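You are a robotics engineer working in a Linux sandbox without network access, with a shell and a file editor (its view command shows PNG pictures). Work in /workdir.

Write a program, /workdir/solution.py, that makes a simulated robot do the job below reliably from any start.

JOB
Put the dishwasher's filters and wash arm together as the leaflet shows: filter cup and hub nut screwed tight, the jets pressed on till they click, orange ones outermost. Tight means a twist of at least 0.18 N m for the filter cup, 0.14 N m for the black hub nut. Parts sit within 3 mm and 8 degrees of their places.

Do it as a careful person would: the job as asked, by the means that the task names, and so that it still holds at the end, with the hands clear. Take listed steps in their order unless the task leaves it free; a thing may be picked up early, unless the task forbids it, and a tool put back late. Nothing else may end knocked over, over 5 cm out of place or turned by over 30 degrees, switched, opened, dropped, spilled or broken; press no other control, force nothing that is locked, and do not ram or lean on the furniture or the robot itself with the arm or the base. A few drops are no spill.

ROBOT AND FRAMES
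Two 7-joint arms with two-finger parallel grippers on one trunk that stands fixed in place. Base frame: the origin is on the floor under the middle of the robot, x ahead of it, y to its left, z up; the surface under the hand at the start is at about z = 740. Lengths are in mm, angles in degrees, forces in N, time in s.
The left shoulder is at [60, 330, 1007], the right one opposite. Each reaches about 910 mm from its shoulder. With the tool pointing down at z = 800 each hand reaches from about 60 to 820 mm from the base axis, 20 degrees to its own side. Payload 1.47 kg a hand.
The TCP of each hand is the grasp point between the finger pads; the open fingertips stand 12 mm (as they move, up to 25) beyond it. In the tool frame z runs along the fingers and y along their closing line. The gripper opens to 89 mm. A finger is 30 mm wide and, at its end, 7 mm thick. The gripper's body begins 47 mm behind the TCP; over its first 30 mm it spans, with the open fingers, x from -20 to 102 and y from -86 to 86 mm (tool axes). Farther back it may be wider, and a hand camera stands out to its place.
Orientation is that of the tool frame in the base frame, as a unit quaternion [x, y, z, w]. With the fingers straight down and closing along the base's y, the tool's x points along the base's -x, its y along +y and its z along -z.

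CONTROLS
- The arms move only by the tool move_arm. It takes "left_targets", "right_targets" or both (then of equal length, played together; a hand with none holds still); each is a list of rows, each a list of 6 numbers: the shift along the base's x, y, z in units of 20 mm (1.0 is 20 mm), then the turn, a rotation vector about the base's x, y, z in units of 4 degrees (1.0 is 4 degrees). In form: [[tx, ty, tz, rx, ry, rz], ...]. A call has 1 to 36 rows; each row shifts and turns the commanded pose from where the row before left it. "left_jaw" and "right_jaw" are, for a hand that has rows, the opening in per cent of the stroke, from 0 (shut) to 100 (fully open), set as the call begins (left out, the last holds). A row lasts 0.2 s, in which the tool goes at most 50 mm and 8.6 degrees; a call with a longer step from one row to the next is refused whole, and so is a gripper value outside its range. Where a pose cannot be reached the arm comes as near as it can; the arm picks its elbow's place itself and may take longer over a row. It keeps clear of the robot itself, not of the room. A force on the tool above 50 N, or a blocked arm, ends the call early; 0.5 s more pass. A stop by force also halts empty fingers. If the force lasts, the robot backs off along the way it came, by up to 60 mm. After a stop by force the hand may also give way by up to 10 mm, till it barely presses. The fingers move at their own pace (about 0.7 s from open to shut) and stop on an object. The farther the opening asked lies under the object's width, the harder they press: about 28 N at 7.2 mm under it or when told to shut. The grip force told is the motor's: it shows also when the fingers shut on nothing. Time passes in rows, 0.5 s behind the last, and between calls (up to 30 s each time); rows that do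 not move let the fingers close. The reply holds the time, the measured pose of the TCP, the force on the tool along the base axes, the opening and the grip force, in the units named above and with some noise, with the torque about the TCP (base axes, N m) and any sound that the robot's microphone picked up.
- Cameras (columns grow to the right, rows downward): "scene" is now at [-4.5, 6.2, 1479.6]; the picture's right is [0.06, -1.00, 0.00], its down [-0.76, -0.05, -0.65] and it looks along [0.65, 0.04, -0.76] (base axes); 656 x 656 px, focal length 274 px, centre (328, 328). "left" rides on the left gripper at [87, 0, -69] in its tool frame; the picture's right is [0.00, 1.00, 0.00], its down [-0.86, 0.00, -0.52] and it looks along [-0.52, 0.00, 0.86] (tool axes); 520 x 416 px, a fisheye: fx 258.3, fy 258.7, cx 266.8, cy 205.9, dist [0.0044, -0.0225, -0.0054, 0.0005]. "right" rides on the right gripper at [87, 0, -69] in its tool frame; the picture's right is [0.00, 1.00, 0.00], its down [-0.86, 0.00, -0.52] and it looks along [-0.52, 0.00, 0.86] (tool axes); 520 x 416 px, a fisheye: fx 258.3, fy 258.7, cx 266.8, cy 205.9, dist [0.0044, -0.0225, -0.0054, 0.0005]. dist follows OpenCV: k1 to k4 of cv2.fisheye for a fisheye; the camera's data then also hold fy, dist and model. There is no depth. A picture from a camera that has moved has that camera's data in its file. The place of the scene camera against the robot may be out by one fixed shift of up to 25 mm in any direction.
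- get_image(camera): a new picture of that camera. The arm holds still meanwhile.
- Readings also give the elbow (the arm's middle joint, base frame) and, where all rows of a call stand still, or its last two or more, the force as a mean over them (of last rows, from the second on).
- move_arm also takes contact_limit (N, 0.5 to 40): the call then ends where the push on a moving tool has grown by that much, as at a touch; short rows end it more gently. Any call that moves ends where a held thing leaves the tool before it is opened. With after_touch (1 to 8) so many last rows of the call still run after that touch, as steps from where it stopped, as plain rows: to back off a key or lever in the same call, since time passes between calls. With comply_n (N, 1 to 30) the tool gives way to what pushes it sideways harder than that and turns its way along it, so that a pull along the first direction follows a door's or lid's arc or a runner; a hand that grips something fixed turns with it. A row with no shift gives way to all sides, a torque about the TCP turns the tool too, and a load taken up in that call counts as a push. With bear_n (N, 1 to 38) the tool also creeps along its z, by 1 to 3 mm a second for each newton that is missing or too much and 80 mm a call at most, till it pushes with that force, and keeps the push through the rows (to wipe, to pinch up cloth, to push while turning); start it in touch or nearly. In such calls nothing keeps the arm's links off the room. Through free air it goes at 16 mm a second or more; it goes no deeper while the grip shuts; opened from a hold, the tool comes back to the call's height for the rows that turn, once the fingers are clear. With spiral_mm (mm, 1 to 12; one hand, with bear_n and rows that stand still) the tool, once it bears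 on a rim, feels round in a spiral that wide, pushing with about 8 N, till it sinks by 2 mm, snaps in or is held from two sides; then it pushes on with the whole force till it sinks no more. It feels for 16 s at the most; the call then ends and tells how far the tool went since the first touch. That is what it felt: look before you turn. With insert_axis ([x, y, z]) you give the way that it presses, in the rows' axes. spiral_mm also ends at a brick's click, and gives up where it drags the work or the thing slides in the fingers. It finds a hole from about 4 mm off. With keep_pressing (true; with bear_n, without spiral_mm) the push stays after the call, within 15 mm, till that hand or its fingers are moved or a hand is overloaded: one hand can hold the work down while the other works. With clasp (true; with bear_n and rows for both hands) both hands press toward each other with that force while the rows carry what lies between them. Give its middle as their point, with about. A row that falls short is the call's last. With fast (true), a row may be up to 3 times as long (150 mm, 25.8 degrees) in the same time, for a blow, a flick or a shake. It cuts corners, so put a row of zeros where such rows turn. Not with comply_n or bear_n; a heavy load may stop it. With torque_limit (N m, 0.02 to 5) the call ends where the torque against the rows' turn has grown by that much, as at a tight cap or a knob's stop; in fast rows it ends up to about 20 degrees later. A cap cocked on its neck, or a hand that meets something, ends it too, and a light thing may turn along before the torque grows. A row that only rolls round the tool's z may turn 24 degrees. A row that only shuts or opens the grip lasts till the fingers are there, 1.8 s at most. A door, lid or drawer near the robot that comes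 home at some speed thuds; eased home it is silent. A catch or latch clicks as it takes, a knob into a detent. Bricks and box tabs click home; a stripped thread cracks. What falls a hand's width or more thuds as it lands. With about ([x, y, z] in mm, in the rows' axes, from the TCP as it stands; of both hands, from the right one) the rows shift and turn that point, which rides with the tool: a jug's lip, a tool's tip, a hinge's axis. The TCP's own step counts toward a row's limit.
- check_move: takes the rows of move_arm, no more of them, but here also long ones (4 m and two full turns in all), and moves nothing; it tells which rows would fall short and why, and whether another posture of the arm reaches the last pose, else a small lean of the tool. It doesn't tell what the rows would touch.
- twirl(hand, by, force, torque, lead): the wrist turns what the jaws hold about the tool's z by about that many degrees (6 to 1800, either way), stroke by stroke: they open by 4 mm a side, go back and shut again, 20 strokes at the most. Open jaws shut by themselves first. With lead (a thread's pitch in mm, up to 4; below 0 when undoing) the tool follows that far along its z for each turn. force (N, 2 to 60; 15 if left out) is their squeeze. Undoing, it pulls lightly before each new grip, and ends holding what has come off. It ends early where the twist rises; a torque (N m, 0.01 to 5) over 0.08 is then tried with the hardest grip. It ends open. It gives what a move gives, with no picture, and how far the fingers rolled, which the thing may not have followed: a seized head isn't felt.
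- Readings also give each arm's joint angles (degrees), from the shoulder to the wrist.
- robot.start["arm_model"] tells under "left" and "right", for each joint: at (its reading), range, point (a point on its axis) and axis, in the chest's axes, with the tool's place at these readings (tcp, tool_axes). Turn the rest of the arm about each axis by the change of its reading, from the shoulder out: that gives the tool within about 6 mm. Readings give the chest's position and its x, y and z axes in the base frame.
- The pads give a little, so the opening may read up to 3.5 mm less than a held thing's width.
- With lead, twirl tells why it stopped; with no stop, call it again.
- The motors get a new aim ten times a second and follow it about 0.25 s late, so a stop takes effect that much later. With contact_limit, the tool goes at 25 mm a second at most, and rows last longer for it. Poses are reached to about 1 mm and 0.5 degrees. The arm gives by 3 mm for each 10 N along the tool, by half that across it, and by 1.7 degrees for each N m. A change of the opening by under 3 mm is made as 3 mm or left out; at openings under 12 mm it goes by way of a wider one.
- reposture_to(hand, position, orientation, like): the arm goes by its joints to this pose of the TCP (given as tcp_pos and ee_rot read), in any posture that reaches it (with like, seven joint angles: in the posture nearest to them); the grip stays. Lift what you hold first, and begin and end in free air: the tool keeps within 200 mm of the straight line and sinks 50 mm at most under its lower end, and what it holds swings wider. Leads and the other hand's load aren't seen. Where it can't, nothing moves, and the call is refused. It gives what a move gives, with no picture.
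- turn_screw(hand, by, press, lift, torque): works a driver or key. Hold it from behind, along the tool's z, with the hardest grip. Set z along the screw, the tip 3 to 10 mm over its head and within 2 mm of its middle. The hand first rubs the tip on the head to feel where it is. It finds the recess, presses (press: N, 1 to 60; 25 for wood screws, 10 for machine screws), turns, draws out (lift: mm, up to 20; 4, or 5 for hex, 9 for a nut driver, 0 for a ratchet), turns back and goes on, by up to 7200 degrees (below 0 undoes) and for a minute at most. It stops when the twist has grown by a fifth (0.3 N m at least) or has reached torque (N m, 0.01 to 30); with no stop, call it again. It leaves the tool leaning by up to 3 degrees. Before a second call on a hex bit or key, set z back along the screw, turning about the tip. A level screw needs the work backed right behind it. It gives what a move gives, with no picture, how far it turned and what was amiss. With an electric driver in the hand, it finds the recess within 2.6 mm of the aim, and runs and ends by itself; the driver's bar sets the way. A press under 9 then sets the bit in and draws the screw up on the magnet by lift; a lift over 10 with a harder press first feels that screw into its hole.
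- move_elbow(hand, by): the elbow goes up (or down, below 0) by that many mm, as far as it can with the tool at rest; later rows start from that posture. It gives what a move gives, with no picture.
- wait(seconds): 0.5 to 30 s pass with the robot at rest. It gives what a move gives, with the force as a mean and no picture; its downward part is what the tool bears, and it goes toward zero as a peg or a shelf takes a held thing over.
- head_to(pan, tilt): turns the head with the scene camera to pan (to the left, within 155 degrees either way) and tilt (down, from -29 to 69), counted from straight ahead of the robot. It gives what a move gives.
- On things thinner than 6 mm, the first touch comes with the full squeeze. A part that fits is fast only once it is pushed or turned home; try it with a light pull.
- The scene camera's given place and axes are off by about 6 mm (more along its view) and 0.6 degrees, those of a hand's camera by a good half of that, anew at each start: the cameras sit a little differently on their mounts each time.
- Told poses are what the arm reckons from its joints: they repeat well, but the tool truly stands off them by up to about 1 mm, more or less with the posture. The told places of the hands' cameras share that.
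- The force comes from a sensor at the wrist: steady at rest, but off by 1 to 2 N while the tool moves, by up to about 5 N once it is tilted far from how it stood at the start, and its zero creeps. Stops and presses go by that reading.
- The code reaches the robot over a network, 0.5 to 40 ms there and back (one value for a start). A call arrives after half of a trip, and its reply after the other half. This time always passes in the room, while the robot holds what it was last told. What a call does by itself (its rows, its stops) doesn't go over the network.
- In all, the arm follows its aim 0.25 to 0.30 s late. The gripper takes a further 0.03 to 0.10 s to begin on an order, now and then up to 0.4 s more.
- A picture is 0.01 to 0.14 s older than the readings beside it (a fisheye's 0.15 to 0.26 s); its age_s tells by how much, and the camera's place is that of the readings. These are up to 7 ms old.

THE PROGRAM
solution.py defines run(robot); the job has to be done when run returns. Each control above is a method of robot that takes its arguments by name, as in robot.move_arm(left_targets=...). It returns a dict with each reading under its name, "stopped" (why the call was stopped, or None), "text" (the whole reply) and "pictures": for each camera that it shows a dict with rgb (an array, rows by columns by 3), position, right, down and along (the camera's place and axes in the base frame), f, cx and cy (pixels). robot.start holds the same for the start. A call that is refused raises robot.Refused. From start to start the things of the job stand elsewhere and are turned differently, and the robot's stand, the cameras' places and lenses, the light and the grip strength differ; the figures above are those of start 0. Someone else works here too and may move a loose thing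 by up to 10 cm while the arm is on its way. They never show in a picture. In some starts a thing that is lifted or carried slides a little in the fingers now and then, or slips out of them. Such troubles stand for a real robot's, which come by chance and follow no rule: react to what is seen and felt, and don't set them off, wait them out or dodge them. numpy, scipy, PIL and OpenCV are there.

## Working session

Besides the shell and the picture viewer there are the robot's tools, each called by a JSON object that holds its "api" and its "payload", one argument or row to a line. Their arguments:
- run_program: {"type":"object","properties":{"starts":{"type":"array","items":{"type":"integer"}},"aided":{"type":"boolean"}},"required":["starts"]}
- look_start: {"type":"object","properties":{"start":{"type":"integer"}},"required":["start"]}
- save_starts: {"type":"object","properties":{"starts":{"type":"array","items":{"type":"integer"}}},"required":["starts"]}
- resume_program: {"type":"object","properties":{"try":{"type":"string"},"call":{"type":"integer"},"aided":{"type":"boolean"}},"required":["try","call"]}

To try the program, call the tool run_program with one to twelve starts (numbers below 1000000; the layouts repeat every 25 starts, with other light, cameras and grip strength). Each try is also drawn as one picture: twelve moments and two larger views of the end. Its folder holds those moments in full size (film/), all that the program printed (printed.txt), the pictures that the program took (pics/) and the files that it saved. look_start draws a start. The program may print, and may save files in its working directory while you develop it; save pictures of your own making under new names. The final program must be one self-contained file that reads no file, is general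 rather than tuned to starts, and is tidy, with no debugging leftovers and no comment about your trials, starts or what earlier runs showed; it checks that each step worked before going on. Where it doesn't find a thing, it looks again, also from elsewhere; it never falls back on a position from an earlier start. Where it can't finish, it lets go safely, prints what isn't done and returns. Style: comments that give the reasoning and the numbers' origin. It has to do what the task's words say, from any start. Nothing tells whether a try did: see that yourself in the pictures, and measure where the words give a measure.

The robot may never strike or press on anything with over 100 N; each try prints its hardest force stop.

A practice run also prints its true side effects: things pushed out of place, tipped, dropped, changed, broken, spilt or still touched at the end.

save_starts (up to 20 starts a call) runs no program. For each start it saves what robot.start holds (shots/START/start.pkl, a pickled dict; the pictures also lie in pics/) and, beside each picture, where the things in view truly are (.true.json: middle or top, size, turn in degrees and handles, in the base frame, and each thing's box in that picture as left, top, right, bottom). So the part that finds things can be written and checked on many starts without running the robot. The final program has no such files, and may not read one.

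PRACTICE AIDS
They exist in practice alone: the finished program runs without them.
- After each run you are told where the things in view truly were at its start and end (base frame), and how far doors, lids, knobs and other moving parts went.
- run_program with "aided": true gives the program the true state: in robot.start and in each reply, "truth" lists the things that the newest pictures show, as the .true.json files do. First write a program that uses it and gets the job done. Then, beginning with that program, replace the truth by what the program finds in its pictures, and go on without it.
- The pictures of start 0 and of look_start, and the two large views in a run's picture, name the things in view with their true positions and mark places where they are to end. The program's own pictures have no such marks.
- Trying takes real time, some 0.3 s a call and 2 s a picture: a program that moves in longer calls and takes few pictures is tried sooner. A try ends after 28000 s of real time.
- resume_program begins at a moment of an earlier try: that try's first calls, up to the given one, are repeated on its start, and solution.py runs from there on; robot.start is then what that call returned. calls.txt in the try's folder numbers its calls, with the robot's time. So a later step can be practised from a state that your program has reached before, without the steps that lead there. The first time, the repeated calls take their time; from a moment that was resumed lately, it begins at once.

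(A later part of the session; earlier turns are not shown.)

```bash
cd /workdir && cat build.sh && wc -l src/*.py dev/*.py && cat src/a_geom.py src/b_parts.py
```

```text
#!/bin/bash
# build.sh [final | extra.py]
cd /workdir
if [ "$1" = final ]; then cat src/[a-z]_*.py | grep -v '#DBG$' > solution.py; else cat src/[a-z]_*.py dev/hooks.py $1 > solution.py; fi
python -m py_compile solution.py
   81 src/a_geom.py
  178 src/b_parts.py
  210 src/c_vision.py
  195 src/d_hand.py
   75 src/e_plan.py
  466 src/f_job.py
   45 dev/b0.py
   50 dev/base.py
    3 dev/data.py
   57 dev/geo0.py
   81 dev/geofit.py
   35 dev/hooks.py
   24 dev/lib.py
   11 dev/sheet.py
   17 dev/show.py
   25 dev/view.py
 1553 total
"""Put the dishwasher's wash arm unit together in the leaflet's order.

Lengths are in mm, angles in degrees, forces in N; a pose is a 4x4 matrix.
"""
import collections
import functools
import itertools
import math

import cv2
import numpy as np
from numpy.linalg import inv, norm
from scipy import ndimage
from scipy.spatial.distance import cdist
from scipy.spatial.transform import Rotation

TABLE = 740.0  # height of the table top, as the task gives it


class Trouble(Exception):
    """A step did not go as planned; the text says what was seen or felt."""


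class Lost(Trouble):
    """Something is not where it was, so the table has to be looked over again."""


# ---------------------------------------------------------------- geometry

def pose(x=0.0, y=0.0, z=0.0, yaw=0.0, pitch=0.0):
    """A frame at (x, y, z), turned about z and then about its own y."""
    c, s = math.cos(math.radians(yaw)), math.sin(math.radians(yaw))
    cp, sp = math.cos(math.radians(pitch)), math.sin(math.radians(pitch))
    return np.array([[c * cp, -s, c * sp, x], [s * cp, c, s * sp, y],
                     [-sp, 0, cp, z], [0, 0, 0, 1.0]])


def tool(x, y, z, yaw=0.0, lean=0.0):
    """Fingers down, leaning toward the bearing `yaw`, the camera behind them."""
    return pose(x, y, z, yaw, 180 - lean)


def nudge(six):
    """The pose made of a shift and a rotation vector."""
    T = np.eye(4)
    T[:3, :3] = cv2.Rodrigues(np.radians(np.array(six[3:], float)))[0]
    T[:3, 3] = six[:3]
    return T


def step_between(A, B):
    """Shift and rotation vector, in base axes, that lead from pose A to pose B."""
    turn = Rotation.from_matrix(B[:3, :3] @ A[:3, :3].T).as_rotvec(degrees=True)
    return np.r_[B[:3, 3] - A[:3, 3], turn]


def apply(T, points):
    return np.asarray(points, float) @ T[:3, :3].T + T[:3, 3]


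def raised(T, dz):
    return pose(z=dz) @ T


def yaw_of(T):
    """Read from the y axis, which stays level when a tool leans."""
    return math.degrees(math.atan2(-T[0, 1], T[1, 1]))


def tilt_of(T):
    return math.degrees(math.acos(np.clip(T[2, 2], -1, 1)))


def wrap(angle, period=360):
    return (angle + period / 2) % period - period / 2


def apart(A, B):
    """Level distance between two poses."""
    return norm(A[:2, 3] - B[:2, 3])



# ---------------------------------------------------------------- the parts

def circle(radius, x=0.0):
    """Corners of a 32-gon whose sides touch the circle."""
    angles = np.linspace(0, 2 * np.pi, 32, endpoint=False)
    return np.c_[np.cos(angles), np.sin(angles)] * radius / np.cos(np.pi / 32) + [x, 0]


def mirrored(quarter, x=0.0):
    """An outline from its first quarter, with a corner every 5 mm or less."""
    half = np.vstack([quarter, np.array(quarter)[::-1] * [-1, 1]])
    corners = np.vstack([half, -half]) + [x, 0]
    return np.vstack([np.linspace(a, b, math.ceil(norm(b - a) / 5), endpoint=False)
                      for a, b in zip(corners, np.roll(corners, -1, 0))])


def rounded(a, b):
    """The sump's outline: a superellipse of the fourth degree."""
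    ways = circle(1)
    ways = np.vstack([np.linspace(p, q, 3, endpoint=False) for p, q in zip(ways, np.roll(ways, -1, 0))])
    return ways / norm(ways / [a, b], 4, axis=1)[:, None]


class Prism:
    """An upright convex block. Only `sharp` ones are drawn well enough to measure by."""

    def __init__(self, outline, bottom, top, sharp=True):
        self.outline, self.bottom, self.top, self.sharp = outline, bottom, top, sharp
        sides = np.roll(outline, -1, 0) - outline
        self.middles = outline + sides / 2
        self.along = np.c_[sides, np.zeros(len(sides))] / norm(sides, axis=1)[:, None]
        self.normals = np.vstack([np.cross(self.along, [0, 0, 1]), [0, 0, 1], [0, 0, -1]])
        self.offsets = np.r_[(self.normals[:-2, :2] * outline).sum(1), top, -bottom]
        self.box = ([*outline.min(0), bottom], [*outline.max(0), top])

    def silhouette(self, eye):
        """Points, and their tangents, where a face seen from `eye` meets a hidden one."""
        *sides, top, bottom = self.normals @ eye > self.offsets
        sides = np.array(sides)
        points = [at_height(self.middles[sides != top], self.top),
                  at_height(self.middles[sides != bottom], self.bottom)]
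        tangents = [self.along[sides != top], self.along[sides != bottom]]
        flanks = self.outline[sides != np.roll(sides, 1)]
        for z in np.arange(self.bottom + 3, self.top - 2, 3):
            points.append(at_height(flanks, z))
            tangents.append(np.tile([0, 0, 1], (len(flanks), 1)))
        return np.vstack(points), np.vstack(tangents)

    def skin(self):
        """Points on the walls and the top, too close for a fingertip to fit between."""
        low, high = self.outline.min(0), self.outline.max(0)
        grid = np.mgrid[low[0] + 4:high[0]:8, low[1] + 4:high[1]:8].reshape(2, -1).T
        grid = grid[(grid @ self.normals[:-2, :2].T < self.offsets[:-2]).all(1)]
        walls = [at_height(self.outline, z) for z in np.arange(self.top, self.bottom, -14)]
        return np.vstack(walls + [at_height(grid, self.top)])

    def entry(self, eye, points):
        """Where each ray from `eye` enters the block: 1 is at its point, inf is never."""
        slope = (points - eye) @ self.normals.T + 1e-12
        share = (self.offsets - 0.05 - self.normals @ eye) / slope
        first = np.where(slope < 0, share, -np.inf).max(1)
        last = np.where(slope > 0, share, np.inf).min(1)
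        return np.where((first < last) & (last > 0), first, np.inf)


def at_height(outline, z):
    return np.c_[outline, np.full(len(outline), float(z))]


# Colours as (log R/G, log B/G, log brightness) less the table's own: that takes out
# a camera's colour cast and exposure. Measured in the hand cameras' pictures.
SHADES = [("table", 0, 0, 0), ("table", 0.02, -0.07, -0.4), ("black", 0.16, 0.1, -0.9),
          ("grey", 0.14, 0.11, -0.2), ("white", 0.15, 0.08, 0.5), ("blue", -0.32, 0.65, -0.5),
          ("green", -0.45, -0.25, -0.5), ("yellow", 0.33, -0.87, 0), ("orange", 0.84, -0.5, -0.27)]


class Kind:
    """What a part looks like. The first block is its main one; holes go through that."""

    def __init__(self, name, colours, blocks, holes=(), period=0, rims=()):
        self.name, self.colours, self.blocks = name, colours.split(), blocks
        self.holes = [Prism(hole, blocks[0].bottom, blocks[0].top) for hole in holes]
        self.rims = self.holes + list(rims)  # top outlines that stand out by their shading
        self.period = period  # the turn after which it looks the same; 0 if it is round
        self.skin = np.vstack([block.skin() for block in blocks])
        self.boxes = [block.box for block in blocks]
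        self.radius = norm(self.skin[:, :2], axis=1).max()

    def entry(self, eye, points):
        return np.min([block.entry(eye, points) for block in self.blocks], 0)

    def edges(self, eye):
        """The outline and rims seen from `eye`: points, tangents, and how far behind each
        point the ray meets the part again (inf for rims, which stand out even then)."""
        found = [block.silhouette(eye) + (False,) for block in self.blocks if block.sharp]
        found += [(at_height(rim.middles, rim.top), rim.along, True) for rim in self.rims]
        points, tangents = (np.vstack([f[i] for f in found]) for i in (0, 1))
        rim = np.concatenate([np.full(len(f[0]), f[2]) for f in found])
        entry = self.entry(eye, points)
        shown = entry > 0.99
        return points[shown], tangents[shown], np.where(rim, np.inf, entry)[shown]


# Sizes were measured by fitting these blocks to close pictures from all sides.
# The origin is under the middle of each part; the sump's x points to its spout.
WELL, SPINDLE, TAB = -37.0, 15.0, 53.3
INNER_PEG, OUTER_PEG = 62.4, 115.5
SUMP = Kind("sump", "grey black",
            [Prism(rounded(78, 60), 0, 40), Prism(circle(12.3, SPINDLE), 40, 74),
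             Prism(circle(7.5, SPINDLE), 74, 98), Prism(circle(6.8, SPINDLE), 98, 112),
             Prism(mirrored([(12, 11)], 88), 5, 30, False)],
            [circle(19.2, WELL)], 360)
SCREEN = Kind("screen", "grey white",
              [Prism(mirrored([(70, 44), (60, 54)]), 0, 2.2), Prism(mirrored([(6, 18)], TAB), 2, 20, False)],
              [circle(20, WELL), circle(13.5, SPINDLE)], 360)
CUP = Kind("filter cup", "white grey", [Prism(circle(24), 28, 40), Prism(circle(18), 0, 28)], [circle(15.8)])
BAR = Prism(mirrored([(14.5, 3.7)]), 16.2, 28.7)
STRAINER = Kind("strainer", "blue", [Prism(circle(20), 14, 16.2), Prism(circle(14), 0, 14), BAR], period=180, rims=[BAR])
RING = Kind("bearing ring", "green", [Prism(circle(13.75), 0, 8.7)], [circle(8.25)])
WASH_ARM = Kind("wash arm", "white",
                [Prism(mirrored([(138.6, 7), (132, 12.6), (31.9, 18.6)]), 0, 14),
                 Prism(mirrored([(31.9, 18.6), (14.2, 22)]), 0, 14)]
                + [Prism(circle(3.8, x), 14, 23, False) for x in (INNER_PEG, -INNER_PEG, OUTER_PEG, -OUTER_PEG)],
                [circle(8.3)], 180)
NUT = Kind("hub nut", "black grey", [Prism(circle(15.9), 0, 18.5)])
YELLOW_JET = Kind("yellow jet", "yellow", [Prism(circle(8.9), 0, 15)])
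ORANGE_JET = Kind("orange jet", "orange", [Prism(circle(10.9), 0, 15)])
# The leaflet is 420 wide and leans back by 20 degrees from its front edge, its origin.
LEAFLET = Kind("leaflet", "white grey black", [Prism(mirrored([(50, 210)], 50), 0, 1)])
LEAFLET.skin = np.array([(x + 0.36 * z, y, z) for z in range(0, 271, 10) for y in range(-215, 216, 10)
                         for x in ((0, 30, 60, 90) if abs(y) == 215 else (0,))])


class Thing:
    def __init__(self, kind, T):
        self.kind, self.T = kind, T

    def entry(self, eye, points):
        """Where the rays from `eye` meet it. Only the screen is thin enough to see through."""
        eye, points = apply(inv(self.T), eye), apply(inv(self.T), points)
        entry = self.kind.entry(eye, points)
        for hole in self.kind.holes if self.kind is SCREEN else []:
            entry[hole.entry(eye, points) < entry + 1e-6] = np.inf
        return entry

    def covers(self, point, margin):
        """Whether the point lies over or under the thing, or within the margin of it."""
        x, y, _ = apply(inv(self.T), point)
        return any((block.normals[:-2, :2] @ [x, y] < block.offsets[:-2] + margin).all() for block in self.kind.blocks)


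def fingertip(width):
    """How far the tips stand beyond the TCP: the fingers swing on links 55 mm long."""
    return math.sqrt(55 ** 2 - (width / 2 - 9) ** 2) - 29.7


def finger_boxes(width):
    """The two fingers as (low corner, high corner) in the tool frame; they thicken upward."""
    tip, half = fingertip(width), width / 2
    boxes = [((-15, half, tip - 15), (15, half + 9, tip)),
             ((-15, half, tip - 45), (15, half + 18, tip - 15)),
             ((-20, min(half, 25), -47), (20, half + 30, tip - 45))]
    return boxes + [((a[0], -b[1], a[2]), (b[0], -a[1], b[2])) for a, b in boxes]


# The gripper's body as the task gives it, then the camera's holder and the wrist behind it.
HAND_BOXES = [((-20, -86, -77), (102, 86, -47)), ((-50, -90, -130), (115, 90, -77)),
              ((-50, -50, -330), (50, 50, -130))]


def gap(points, T, boxes):
    """The least distance from the points to boxes that are given in the frame T."""
    low, high = np.transpose(boxes, (1, 0, 2))
    local = apply(inv(T), points)
    local = local[((local > low.min(0) - 50) & (local < high.max(0) + 50)).all(1)][:, None]
    return norm(np.maximum(np.maximum(low - local, local - high), 0), axis=2).min(initial=50)
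```

```bash
cd /workdir && cat src/c_vision.py
```

```text
# ---------------------------------------------------------------- seeing

class Camera:
    """What has been learned about one hand camera."""

    def __init__(self):
        self.mount = np.eye(4)  # its true place, seen from its told place
        self.table = np.zeros(3)  # the table's colour in its pictures


class View:
    """One picture from a hand that was at T with its jaws that wide."""

    def __init__(self, camera, picture, T, width):
        self.camera, self.lens, self.T = camera, picture, T
        self.told = np.eye(4)
        self.told[:3, :3] = np.transpose([picture[axis] for axis in ("right", "down", "along")])
        self.told[:3, 3] = apply(T, [87, 0, -69])
        self.rgb = picture["rgb"].astype(np.float32)
        # Blank out the lens's dark rim, the gripper's body and the fingers.
        self.open = np.zeros(self.rgb.shape[:2], np.uint8)
        cv2.circle(self.open, (round(picture["cx"]), round(picture["cy"])), 245, 1, -1)
        self.open[:6] = self.open[360:] = 0
        for box in finger_boxes(width):
            corners = self.project(apply(T, list(itertools.product(*zip(*box)))))
            cv2.fillConvexPoly(self.open, cv2.convexHull(corners.round().astype(np.int32)), 0)
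        self.open = cv2.erode(self.open, np.ones((5, 5)))

    @property
    def pose(self):
        return self.told @ self.camera.mount

    def project(self, points):
        x, y, z = apply(inv(self.pose), points).T
        off_axis = np.hypot(x, y) + 1e-9
        angle = np.arctan2(off_axis, z)
        scale = angle * np.polyval([*self.lens["dist"][::-1], 1], angle ** 2) / off_axis
        return np.c_[self.lens["cx"] + self.lens["f"] * scale * x, self.lens["cy"] + self.lens["fy"] * scale * y]

    @staticmethod
    def pick(image, pixels):
        """The image's values at these pixels; beyond its border, those of the border."""
        u, v = np.clip(pixels.round(), 0, np.array(image.shape[1::-1]) - 1).astype(int).T
        return image[v, u]

    def shades(self):
        r, g, b = np.log(cv2.GaussianBlur(self.rgb, (0, 0), 0.9) + 4).transpose(2, 0, 1)
        return np.dstack([r - g, b - g, (r + g + b) / 3])

    def labels(self):
        """The nearest of SHADES for each pixel. Brightness counts little: shadows change it."""
        shades = self.shades() - self.camera.table
        return np.argmin([(shades - shade[1:]) ** 2 @ [1, 1, 0.02] for shade in SHADES], 0)

    def shows(self, colours, pixels):
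        return np.array([shade[0] in colours for shade in SHADES])[self.pick(self.labels, pixels)]

    def contrast(self):
        """The picture with its colour tripled: a grey part and the table are equally bright."""
        grey = self.rgb.mean(2, keepdims=True)
        return grey + 3 * (self.rgb - grey)

    def is_open(self, points):
        return self.pick(self.open, self.project(points)) > 0

    def clear_edges(self, thing, others):
        """The thing's edges in plain view: points, tangents, and the pixels free around each."""
        eye = self.pose[:3, 3]
        points, tangents, itself = thing.kind.edges(apply(inv(thing.T), eye))
        world = apply(thing.T, points)
        free, met = np.full((2, len(points)), np.inf)
        for other in others:
            if other.kind is not LEAFLET and apart(other.T, thing.T) < other.kind.radius + thing.kind.radius + 90:
                met = np.minimum(met, other.entry(eye, world))
                rivals = apply(other.T, other.kind.edges(apply(inv(other.T), eye))[0])
                rivals = rivals[thing.entry(eye, rivals) > 0.99]
                free = np.minimum(free, cdist(self.project(world), self.project(rivals)).min(1, initial=np.inf))
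        # An outline against the part itself has no contrast, and one far off is a blur.
        keep = (met > 0.99) & ((met < itself) | (itself == np.inf)) & (norm(world - eye, axis=1) < 520)
        keep &= self.is_open(world)
        return points[keep], tangents[keep], free[keep]

    def match_edges(self, T, points, tangents, reach):
        """Seek the strongest edge within `reach` pixels across each edge of a part at T.

        Gives the points that have one, the pixels where it lies and its normals.
        """
        pixels = self.project(apply(T, points))
        along = self.project(apply(T, points + 0.1 * tangents)) - pixels
        along /= norm(along, axis=1)[:, None]
        across = along[:, ::-1] * [1, -1]
        steps = np.arange(-reach - 4, reach + 4.1, 0.5)  # 4 more pixels for the smoothing
        lines = pixels[:, None] + steps[:, None] * across[:, None]
        profiles = np.mean([cv2.remap(self.contrast, (lines + k * along[:, None]).astype(np.float32), None,
                                      cv2.INTER_LINEAR) for k in (-1, 0, 1)], 0)
        slopes = norm(ndimage.gaussian_filter1d(profiles, 2.2, axis=1, order=1), axis=2)
        best = slopes[:, 8:-8].argmax(1) + 8
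        before, peak, after = (slopes[np.arange(len(best)), best + k] for k in (-1, 0, 1))
        good = (peak > np.maximum(before, after)) & (peak > 2.5)  # 2.5 lies above the grain
        shift = steps[best] + 0.25 * (before - after) / np.minimum(before - 2 * peak + after, -1e-9)
        return points[good], (pixels + shift[:, None] * across)[good], across[good]


ON_TABLE = [5, 5, 0.7, 0, 0, 20]  # the told height of a hand is good to about 0.7 mm
GOOD_FIT = 0.5  # a true fit meets 0.7 to 0.95 of its edges, a false one about 0.2


def fit(things, views, slack, reaches=(8, 5, 3, 2, 2), others=(), camera=None):
    """Move the things till their edges lie on those in the views.

    `slack` tells how far each may go: along x, y, z and about them, in base axes.
    A camera, if given, has its mount fitted too. Gives the share of edges met.
    """
    count = 6 * len(things)
    slacks = np.r_[np.tile(slack, len(things)), [5, 5, 5, 1, 1, 1] if camera else [0] * 6] + 1e-4
    gone = np.zeros(count + 6)
    edges = [(view, i, thing, *view.clear_edges(thing, others)) for view in views for i, thing in enumerate(things)]
    for reach in reaches:
        misses, slopes, tried = [np.zeros(0)], [np.zeros((0, count + 6))], 0
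        for view, i, thing, points, tangents, free in edges:
            alone = free > reach + 4  # else another part's edge would be taken for this one
            if not alone.any():
                continue
            tried += alone.sum()
            points, pixels, across = view.match_edges(thing.T, points[alone], tangents[alone], reach)
            world, eye = apply(thing.T, points), view.pose
            misses.append(((view.project(world) - pixels) * across).sum(1))
            pull = np.transpose([((view.project(world + step) - pixels) * across).sum(1) - misses[-1]
                                 for step in 0.01 * np.eye(3)]) / 0.01
            slope = np.zeros((len(points), count + 6))
            slope[:, 6 * i:6 * i + 6] = np.c_[pull, np.radians(np.cross(world - thing.T[:3, 3], pull))]
            slope[:, count:] = -np.c_[pull @ eye[:3, :3], np.radians(np.cross(world - eye[:3, 3], pull)) @ eye[:3, :3]]
            slopes.append(slope)
        misses, slopes, step = np.concatenate(misses), np.vstack(slopes), np.zeros(count + 6)
        for scale in (reach / 2, reach / 4, reach / 6):  # edges far off are other things' edges
            weights = 1 / (1 + ((misses + slopes @ step) / max(scale, 0.4)) ** 2)
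            step = np.linalg.solve(slopes.T * weights @ slopes + np.diag(slacks ** -2.0),
                                   -slopes.T @ (weights * misses) - gone / slacks ** 2)
        gone += step
        for i, thing in enumerate(things):
            origin = pose(*thing.T[:3, 3])
            thing.T = origin @ nudge(step[6 * i:6 * i + 6]) @ inv(origin) @ thing.T
        if camera:
            camera.mount = camera.mount @ nudge(step[count:])
    return (abs(misses + slopes @ step) < 0.8).sum() / max(tried, 12)


CELL = 3.0
XS, YS = np.arange(90, 1150, CELL), np.arange(-800, 850, CELL)


def plan_view(views, z, *palettes):
    """For each palette, a map of the share of views that show it at height z."""
    sums = np.zeros((len(palettes) + 1, len(XS), len(YS)), np.float32)
    for view in views:
        x, y, height = view.pose[:3, 3] - [0, 0, z]
        slant = np.hypot(*np.ix_(XS - x, YS - y)) / height
        i, j = np.nonzero(slant < 1.7)  # flatter than 30 degrees shows too little
        pixels = view.project(np.c_[XS[i], YS[j], np.full(len(i), z)])
        weight = view.pick(view.open, pixels) / (1 + slant[i, j] ** 2) ** 2
        sums[:, i, j] += [weight] + [weight * view.shows(colours, pixels) for colours in palettes]
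    return sums[1:] / (sums[0] + 0.01)


def stamp(outline, size):
    """The outline filled in on a patch of map cells."""
    patch = np.zeros((2 * size + 1, 2 * size + 1), np.uint8)
    corners = (outline[:, 1::-1] / CELL + size) * 16
    return cv2.fillConvexPoly(patch, corners.round().astype(np.int32), 1, shift=4)


def candidates(kind, views, colours, known=()):
    """Poses on the table, best first, where these colours have the part's outline."""
    main = kind.blocks[0]
    own, bare = plan_view(views, TABLE + main.top, colours, ["table"])
    size = int(kind.radius / CELL) + 6
    best, yaws = np.zeros_like(own), np.zeros_like(own)
    for yaw in range(-20, 21) if kind is LEAFLET else range(0, 180 if kind.radius > 30 else 1, 4):
        face = stamp(apply(pose(yaw=yaw), at_height(main.outline, 0)), size)
        around = cv2.dilate(face, np.ones((9, 9))) - cv2.dilate(face, np.ones((3, 3)))
        if kind is LEAFLET:
            around[size + 12:] = 0  # no table shows behind it
        if kind.holes and not kind.period:
            face -= stamp(kind.holes[0].outline, size)
        score = cv2.filter2D(own, -1, face / face.sum()) * cv2.filter2D(bare, -1, around / around.sum())
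        yaws[score > best] = yaw
        best = np.maximum(best, score)
    peaks = np.argwhere((best == ndimage.maximum_filter(best, 7)) & (best > 0.25))
    found = [pose(XS[i], YS[j], TABLE, yaws[i, j]) for i, j in sorted(peaks, key=lambda p: -best[tuple(p)])]
    return [T for T in found if not any(thing.covers(T[:3, 3], 3) for thing in known)]


def best_turn(kind, T, views, others=()):
    """Fit the part at T in each of the turns that its outline leaves open."""
    tries = [Thing(kind, T @ pose(yaw=yaw)) for yaw in range(0, kind.period or 1, 180 if kind.radius > 30 else 15)]
    shares = [fit([thing], views, ON_TABLE, others=others) for thing in tries]
    return max(shares), tries[np.argmax(shares)]


def find(kind, views, known):
    """A part of this kind that stands on the table and is none of the known things."""
    for T in candidates(kind, views, kind.colours, known)[:3]:
        share, thing = best_turn(kind, T, views, known)
        if share > GOOD_FIT:
            return thing
    return None
```

```bash
cd /workdir && cat src/d_hand.py src/e_plan.py
```

```text
# ---------------------------------------------------------------- moving

class Arm:
    """The joints of one arm, from the model that the robot gives at the start."""

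    def __init__(self, model, chest, side):
        self.side = side  # 1 is left, -1 right
        self.at = np.array(model["at"])
        self.limits = np.array(model["range"])
        self.points = np.array(model["point"]) + chest
        self.axes = np.array(model["axis"]) / norm(model["axis"], axis=1)[:, None]
        self.tcp = np.eye(4)
        self.tcp[:3, :3] = Rotation.from_matrix(np.transpose(model["tool_axes"])).as_matrix()
        self.tcp[:3, 3] = np.add(model["tcp"], chest)
        self.shoulder = self.points[0, :2]

    def forward(self, joints):
        """The tool's pose, and how it changes with each joint (per radian)."""
        T, points, axes = np.eye(4), [], []
        for point, axis, turn in zip(self.points, self.axes, joints - self.at):
            points.append(apply(T, point))
            axes.append(T[:3, :3] @ axis)
            link = nudge([0, 0, 0, *(axis * turn)])
            link[:3, 3] = point - link[:3, :3] @ point
            T = T @ link
        T = T @ self.tcp
        return T, np.c_[np.cross(axes, T[:3, 3] - points), axes].T

    def bearing(self, point):
        x, y = point[:2] - self.shoulder
        return math.degrees(math.atan2(y, x))

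    def stretch(self, point):
        return norm(point[:2] - self.shoulder)

    def solve(self, T):
        """Joints for this pose with the elbow straight up, clear of walls; else None."""
        if not 230 < self.stretch(T[:3, 3]) < 860:
            return None
        bearing = self.bearing(T[:3, 3])
        joints = np.array([-self.side * bearing, 10, 0, 100, 0, 70, self.side * (yaw_of(T) - bearing) - 180])
        free = [0, 1, 3, 4, 5, 6]
        for _ in range(12):
            now, change = self.forward(joints)
            miss = step_between(now, T)
            if norm(miss) < 0.3:
                joints[6] = wrap(joints[6])
                inside = (joints > self.limits[:, 0] + 8) & (joints < self.limits[:, 1] - 8)
                # Under 36 degrees the elbow is nearly straight and the arm moves poorly.
                return joints if inside.all() and joints[3] > 36 else None
            turn = np.degrees(np.linalg.solve(change[:, free], np.r_[miss[:3], np.radians(miss[3:])]))
            joints[free] += turn * min(1, 30 / abs(turn).max())
        return None

    def drawn_in(self, T, distance):
        """The pose T, brought that much nearer to the shoulder."""
        return pose(*(self.shoulder - T[:2, 3]) / self.stretch(T[:3, 3]) * distance) @ T

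    def above(self, T, z):
        """The pose T raised to z at least, and drawn in if it is out of reach there."""
        T = raised(T, max(0, z - T[2, 3]))
        poses = (self.drawn_in(T, distance) for distance in range(0, 260, 20))
        return next((P for P in poses if self.solve(P) is not None), None)


class Hand:
    """One arm with its gripper and camera. `obstacles` gives points to keep clear of."""

    STILL = [0] * 6

    def __init__(self, robot, name, obstacles):
        self.robot, self.name, self.obstacles, self.reading = robot, name, obstacles, robot.start
        side = 1 if name == "left" else -1
        self.arm = Arm(robot.start["arm_model"][name], np.array(robot.start["chest position"]), side)
        self.camera = Camera()
        self.held = None  # the thing in the fingers
        self.grip = None  # the tool's pose in that thing's frame
        self.came_from = None  # the tool's pose where it took that thing
        self.heard = []
        # Close to its own shoulder and high up: clear of the other arm and of side walls.
        self.rest = self.rolled(270, 480, 1060, 25) if side > 0 else self.rolled(310, -370, 1060, 25)

    def rolled(self, x, y, z, roll):
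        """Fingers down. At roll 0 the camera faces the shoulder, and the wrist is at its stop."""
        return tool(x, y, z, self.arm.bearing(np.array([x, y])) + self.arm.side * roll)

    def read(self, name):
        return np.array(self.reading[f"{self.name}_{name}"])

    @property
    def pose(self):
        T = pose(*self.read("tcp_pos"))
        T[:3, :3] = Rotation.from_quat(self.read("ee_rot")).as_matrix()
        return T

    @property
    def width(self):
        return float(self.read("grip_width"))

    def call(self, control, **arguments):
        """Run one control; tells whether it was stopped early."""
        try:
            self.reading = getattr(self.robot, control)(**arguments)
        except self.robot.Refused as refusal:
            raise Trouble(f"the {self.name} arm refused a move: {refusal}") from None
        self.heard.append(str(self.reading.get("heard") or ""))
        trace(self, control, arguments)  #DBG
        if self.held:
            self.held.T = self.pose @ inv(self.grip)
            if self.width < 3:
                name, self.held = self.held.kind.name, None
                raise Lost(f"the {name} is no longer in the fingers")
        return bool(self.reading["stopped"])

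    def move(self, steps, width=None, **options):
        """Rows in mm and degrees. The jaws' full stroke is 88.8 mm."""
        options[f"{self.name}_targets"] = (np.array(steps) / [20, 20, 20, 4, 4, 4]).tolist()
        if width is not None:
            options[f"{self.name}_jaw"] = min(100.0, width / 0.888)
        return self.call("move_arm", **options)

    def glide(self, T, stride=20, **options):
        """Straight to a pose nearby."""
        step = step_between(self.pose, T)
        count = min(36, math.ceil(max(norm(step[:3]) / stride, norm(step[3:]) / 6, 1)))
        return self.move([step / count] * count, **options)

    def jaws(self, width):
        self.move([self.STILL], width)

    def feel(self):
        """The mean force and torque at rest."""
        self.call("wait", seconds=0.5)
        return np.r_[self.read("ft_force"), self.read("ft_torque")]

    def bear(self, force, turn=0):
        """One step toward pushing down with this force and with none sideways."""
        x, y, z = self.read("ft_force")
        self.move([[0.15 * x, 0.15 * y, (z - force) / 3.5, 0, 0, turn], self.STILL, self.STILL])
        return np.r_[self.read("ft_force"), self.read("ft_torque")]

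    def room(self, T, width, points, held=None):
        """The least gap between the points and the hand at T, with what it holds."""
        least = gap(points, T, finger_boxes(width) + HAND_BOXES)
        return min(least, gap(points, T @ inv(self.grip), held.kind.boxes)) if held else least

    def route(self, goal, points):
        """Poses that lead to the goal as low as is safe, so that nothing could fall far."""
        def room(T):
            lowest = apply(T @ inv(self.grip), self.held.kind.skin)[:, 2].min() if self.held else T[2, 3] - 30
            return min(self.room(T, self.width, points, self.held), 2 * (lowest - TABLE))

        # The arm's model is good to 6 mm, and its path between two poses is not promised.
        needed = min(20, room(self.pose), room(goal)) - 2
        for z in range(760, 1100, 30):
            stops = [self.arm.above(self.pose, z), self.arm.above(goal, z), goal]
            if any(T is None for T in stops):
                continue
            joints = [self.read("joint angles")] + [self.arm.solve(T) for T in stops]
            offset = pose(*self.pose[:3, 3] - self.arm.forward(joints[0])[0][:3, 3])
            if all(room(offset @ self.arm.forward(q)[0]) >= needed for a, b in zip(joints, joints[1:])
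                   for q in np.linspace(a, b, 2 + int(abs(b - a)[:6].max() / 2 + abs(b - a)[6] / 8))):
                return stops
        raise Trouble(f"the {self.name} hand has no clear way to {goal[:3, 3].round()}")

    def fly(self, goal):
        """Through free air by the joints: long straight moves would let the elbow stray."""
        if self.arm.solve(goal) is None:
            raise Trouble(f"the {self.name} hand does not reach {goal[:3, 3].round()}")
        for T in self.route(goal, self.obstacles([self.held])):
            if norm(step_between(self.pose, T)) > 2 and self.call(
                    "reposture_to", hand=self.name, position=T[:3, 3].tolist(), like=self.arm.solve(T).tolist(),
                    orientation=Rotation.from_matrix(T[:3, :3]).as_quat().tolist()):
                raise Trouble(f"the {self.name} arm was stopped on its way")

    def look(self):
        self.feel()  # the picture is up to 0.26 s old, so the arm has to be at rest first
        picture = self.robot.get_image(camera=self.name)["pictures"][self.name]
        keep(self, picture)  #DBG
        return View(self.camera, picture, self.pose, self.width)

    def look_round(self, point, z, rolls=(60, 180, 300)):
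        """Pictures from all sides of a point: errors of the camera's place then cancel."""
        points, views = self.obstacles([self.held]), []
        turned = self.arm.side * (yaw_of(self.pose) - self.arm.bearing(self.pose[:3, 3])) % 360
        for roll in sorted(rolls, reverse=bool(turned > 180)):
            for rise, back in sorted(itertools.product(range(0, 200, 20), range(0, 150, 30)), key=sum):
                T = self.arm.above(self.arm.drawn_in(self.rolled(*point[:2], z, roll), back), z + rise)
                if T is not None and self.room(T, self.width, points, self.held) > 22:
                    self.fly(T)
                    views.append(self.look())
                    break
        return views


# ---------------------------------------------------------------- planning

# Where a part is taken: the place along its x, the height of the fingertips and of the
# top of the gripped faces above its foot, and its width there.
Hold = collections.namedtuple("Hold", "x tips top width")
HOLDS = {SUMP: Hold(SPINDLE, 53, 74, 24.6), SCREEN: Hold(TAB, 4.5, 20, 36), CUP: Hold(0, 30, 40, 47),
         STRAINER: Hold(0, 17.8, 28.7, 7.4), RING: Hold(0, 1.5, 8.7, 27.5), WASH_ARM: Hold(0, 2.5, 14, 44),
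         NUT: Hold(0, 3.5, 18.5, 31.8), YELLOW_JET: Hold(0, 4, 15, 17.8), ORANGE_JET: Hold(0, 4, 15, 21.8)}
ARM_ENDS = [Hold(x, 1.5, 14, 26.6) for x in (120, -120)]  # for drawing it in from afar
OPENING = 12  # the jaws open this much wider than the part
APPROACH = 30  # the last stretch toward a part, and the first away from it, is straight

Grasp = collections.namedtuple("Grasp", "cost hand hold T")


def tool_at(T, hold, turn, lean=0, bearing=0):
    """The tool's pose for taking a part at T; None if it leans too far to pinch it."""
    tips = T @ pose(hold.x, 0, hold.tips, turn)
    frame = pose(yaw=bearing, pitch=-lean) @ pose(yaw=yaw_of(tips) - bearing, pitch=180)
    dip = abs(frame[2, :2]) @ [15, (hold.width + OPENING) / 2 + 7]  # of the tips' lowest corner
    if hold.tips + dip + abs(frame[2, 1]) * hold.width / 2 > hold.top - 3.5:
        return None
    return pose(*tips[:3, 3] + [0, 0, dip]) @ frame @ pose(z=-fingertip(hold.width))


def turns_of(kind):
    """The ways of holding it: across a tab or bar from either side, a round part anyhow."""
    return range(0, 360, 180 if kind.period and kind is not SUMP else 15)


def strain(hand, T, width, points, rise=APPROACH):
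    """How awkward it is for the hand to work at T: about 0 to 3, inf if it cannot."""
    room = hand.room(T, width, points)
    joints = hand.arm.solve(T) if room > 3 else None
    if joints is None or hand.arm.solve(raised(T, rise)) is None:
        return math.inf
    stretch = hand.arm.stretch(T[:3, 3])
    return max(0, 15 - room) / 6 + max(0, abs(joints[6]) - 120) / 60 + max(0, stretch - 550, 350 - stretch) / 150


def best_grasp(hand, kind, T, points, turns=None, lean=0, hold=None):
    hold, grasps = hold or HOLDS[kind], [Grasp(math.inf, hand, hold, None)]
    for turn in turns or turns_of(kind):
        P = tool_at(T, hold, turn, lean, hand.arm.bearing(T[:3, 3]))
        if P is not None:
            askew = 10 * abs(P[2, 1])  # leaning sideways, the fingers would cock the part
            grasps.append(Grasp(strain(hand, P, hold.width + OPENING, points) + askew, hand, hold, P))
    return min(grasps, key=lambda grasp: grasp.cost)


def any_grasp(hands, thing, points):
    """The best grasp by either hand, leaning no more than the reach calls for."""
    holds = [HOLDS[thing.kind]] + (ARM_ENDS if thing.kind is WASH_ARM else [])
    for lean in range(0, 29, 4):
        grasp = min((best_grasp(hand, thing.kind, thing.T, points, lean=lean, hold=hold)
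                     for hand in hands for hold in holds), key=lambda g: g.cost + abs(g.hold.x) / 100)
        if grasp.cost < math.inf:
            return grasp
    raise Trouble(f"neither hand can take the {thing.kind.name} where it is")


def free_turning(hand, T, width, points):
    """How far the tool at T can turn clockwise, and the other way, in steps of 5 degrees."""
    def reach(way):
        for turn in range(5, 185, 5):
            P = T @ pose(yaw=way * turn)  # the tool's z points down
            joints = hand.arm.solve(P)
            if joints is None or abs(joints[6] - start[6]) > turn + 20 or hand.room(P, width, points) < 3:
                return turn - 5
        return 180

    start = hand.arm.solve(T)
    return reach(1), reach(-1)
```

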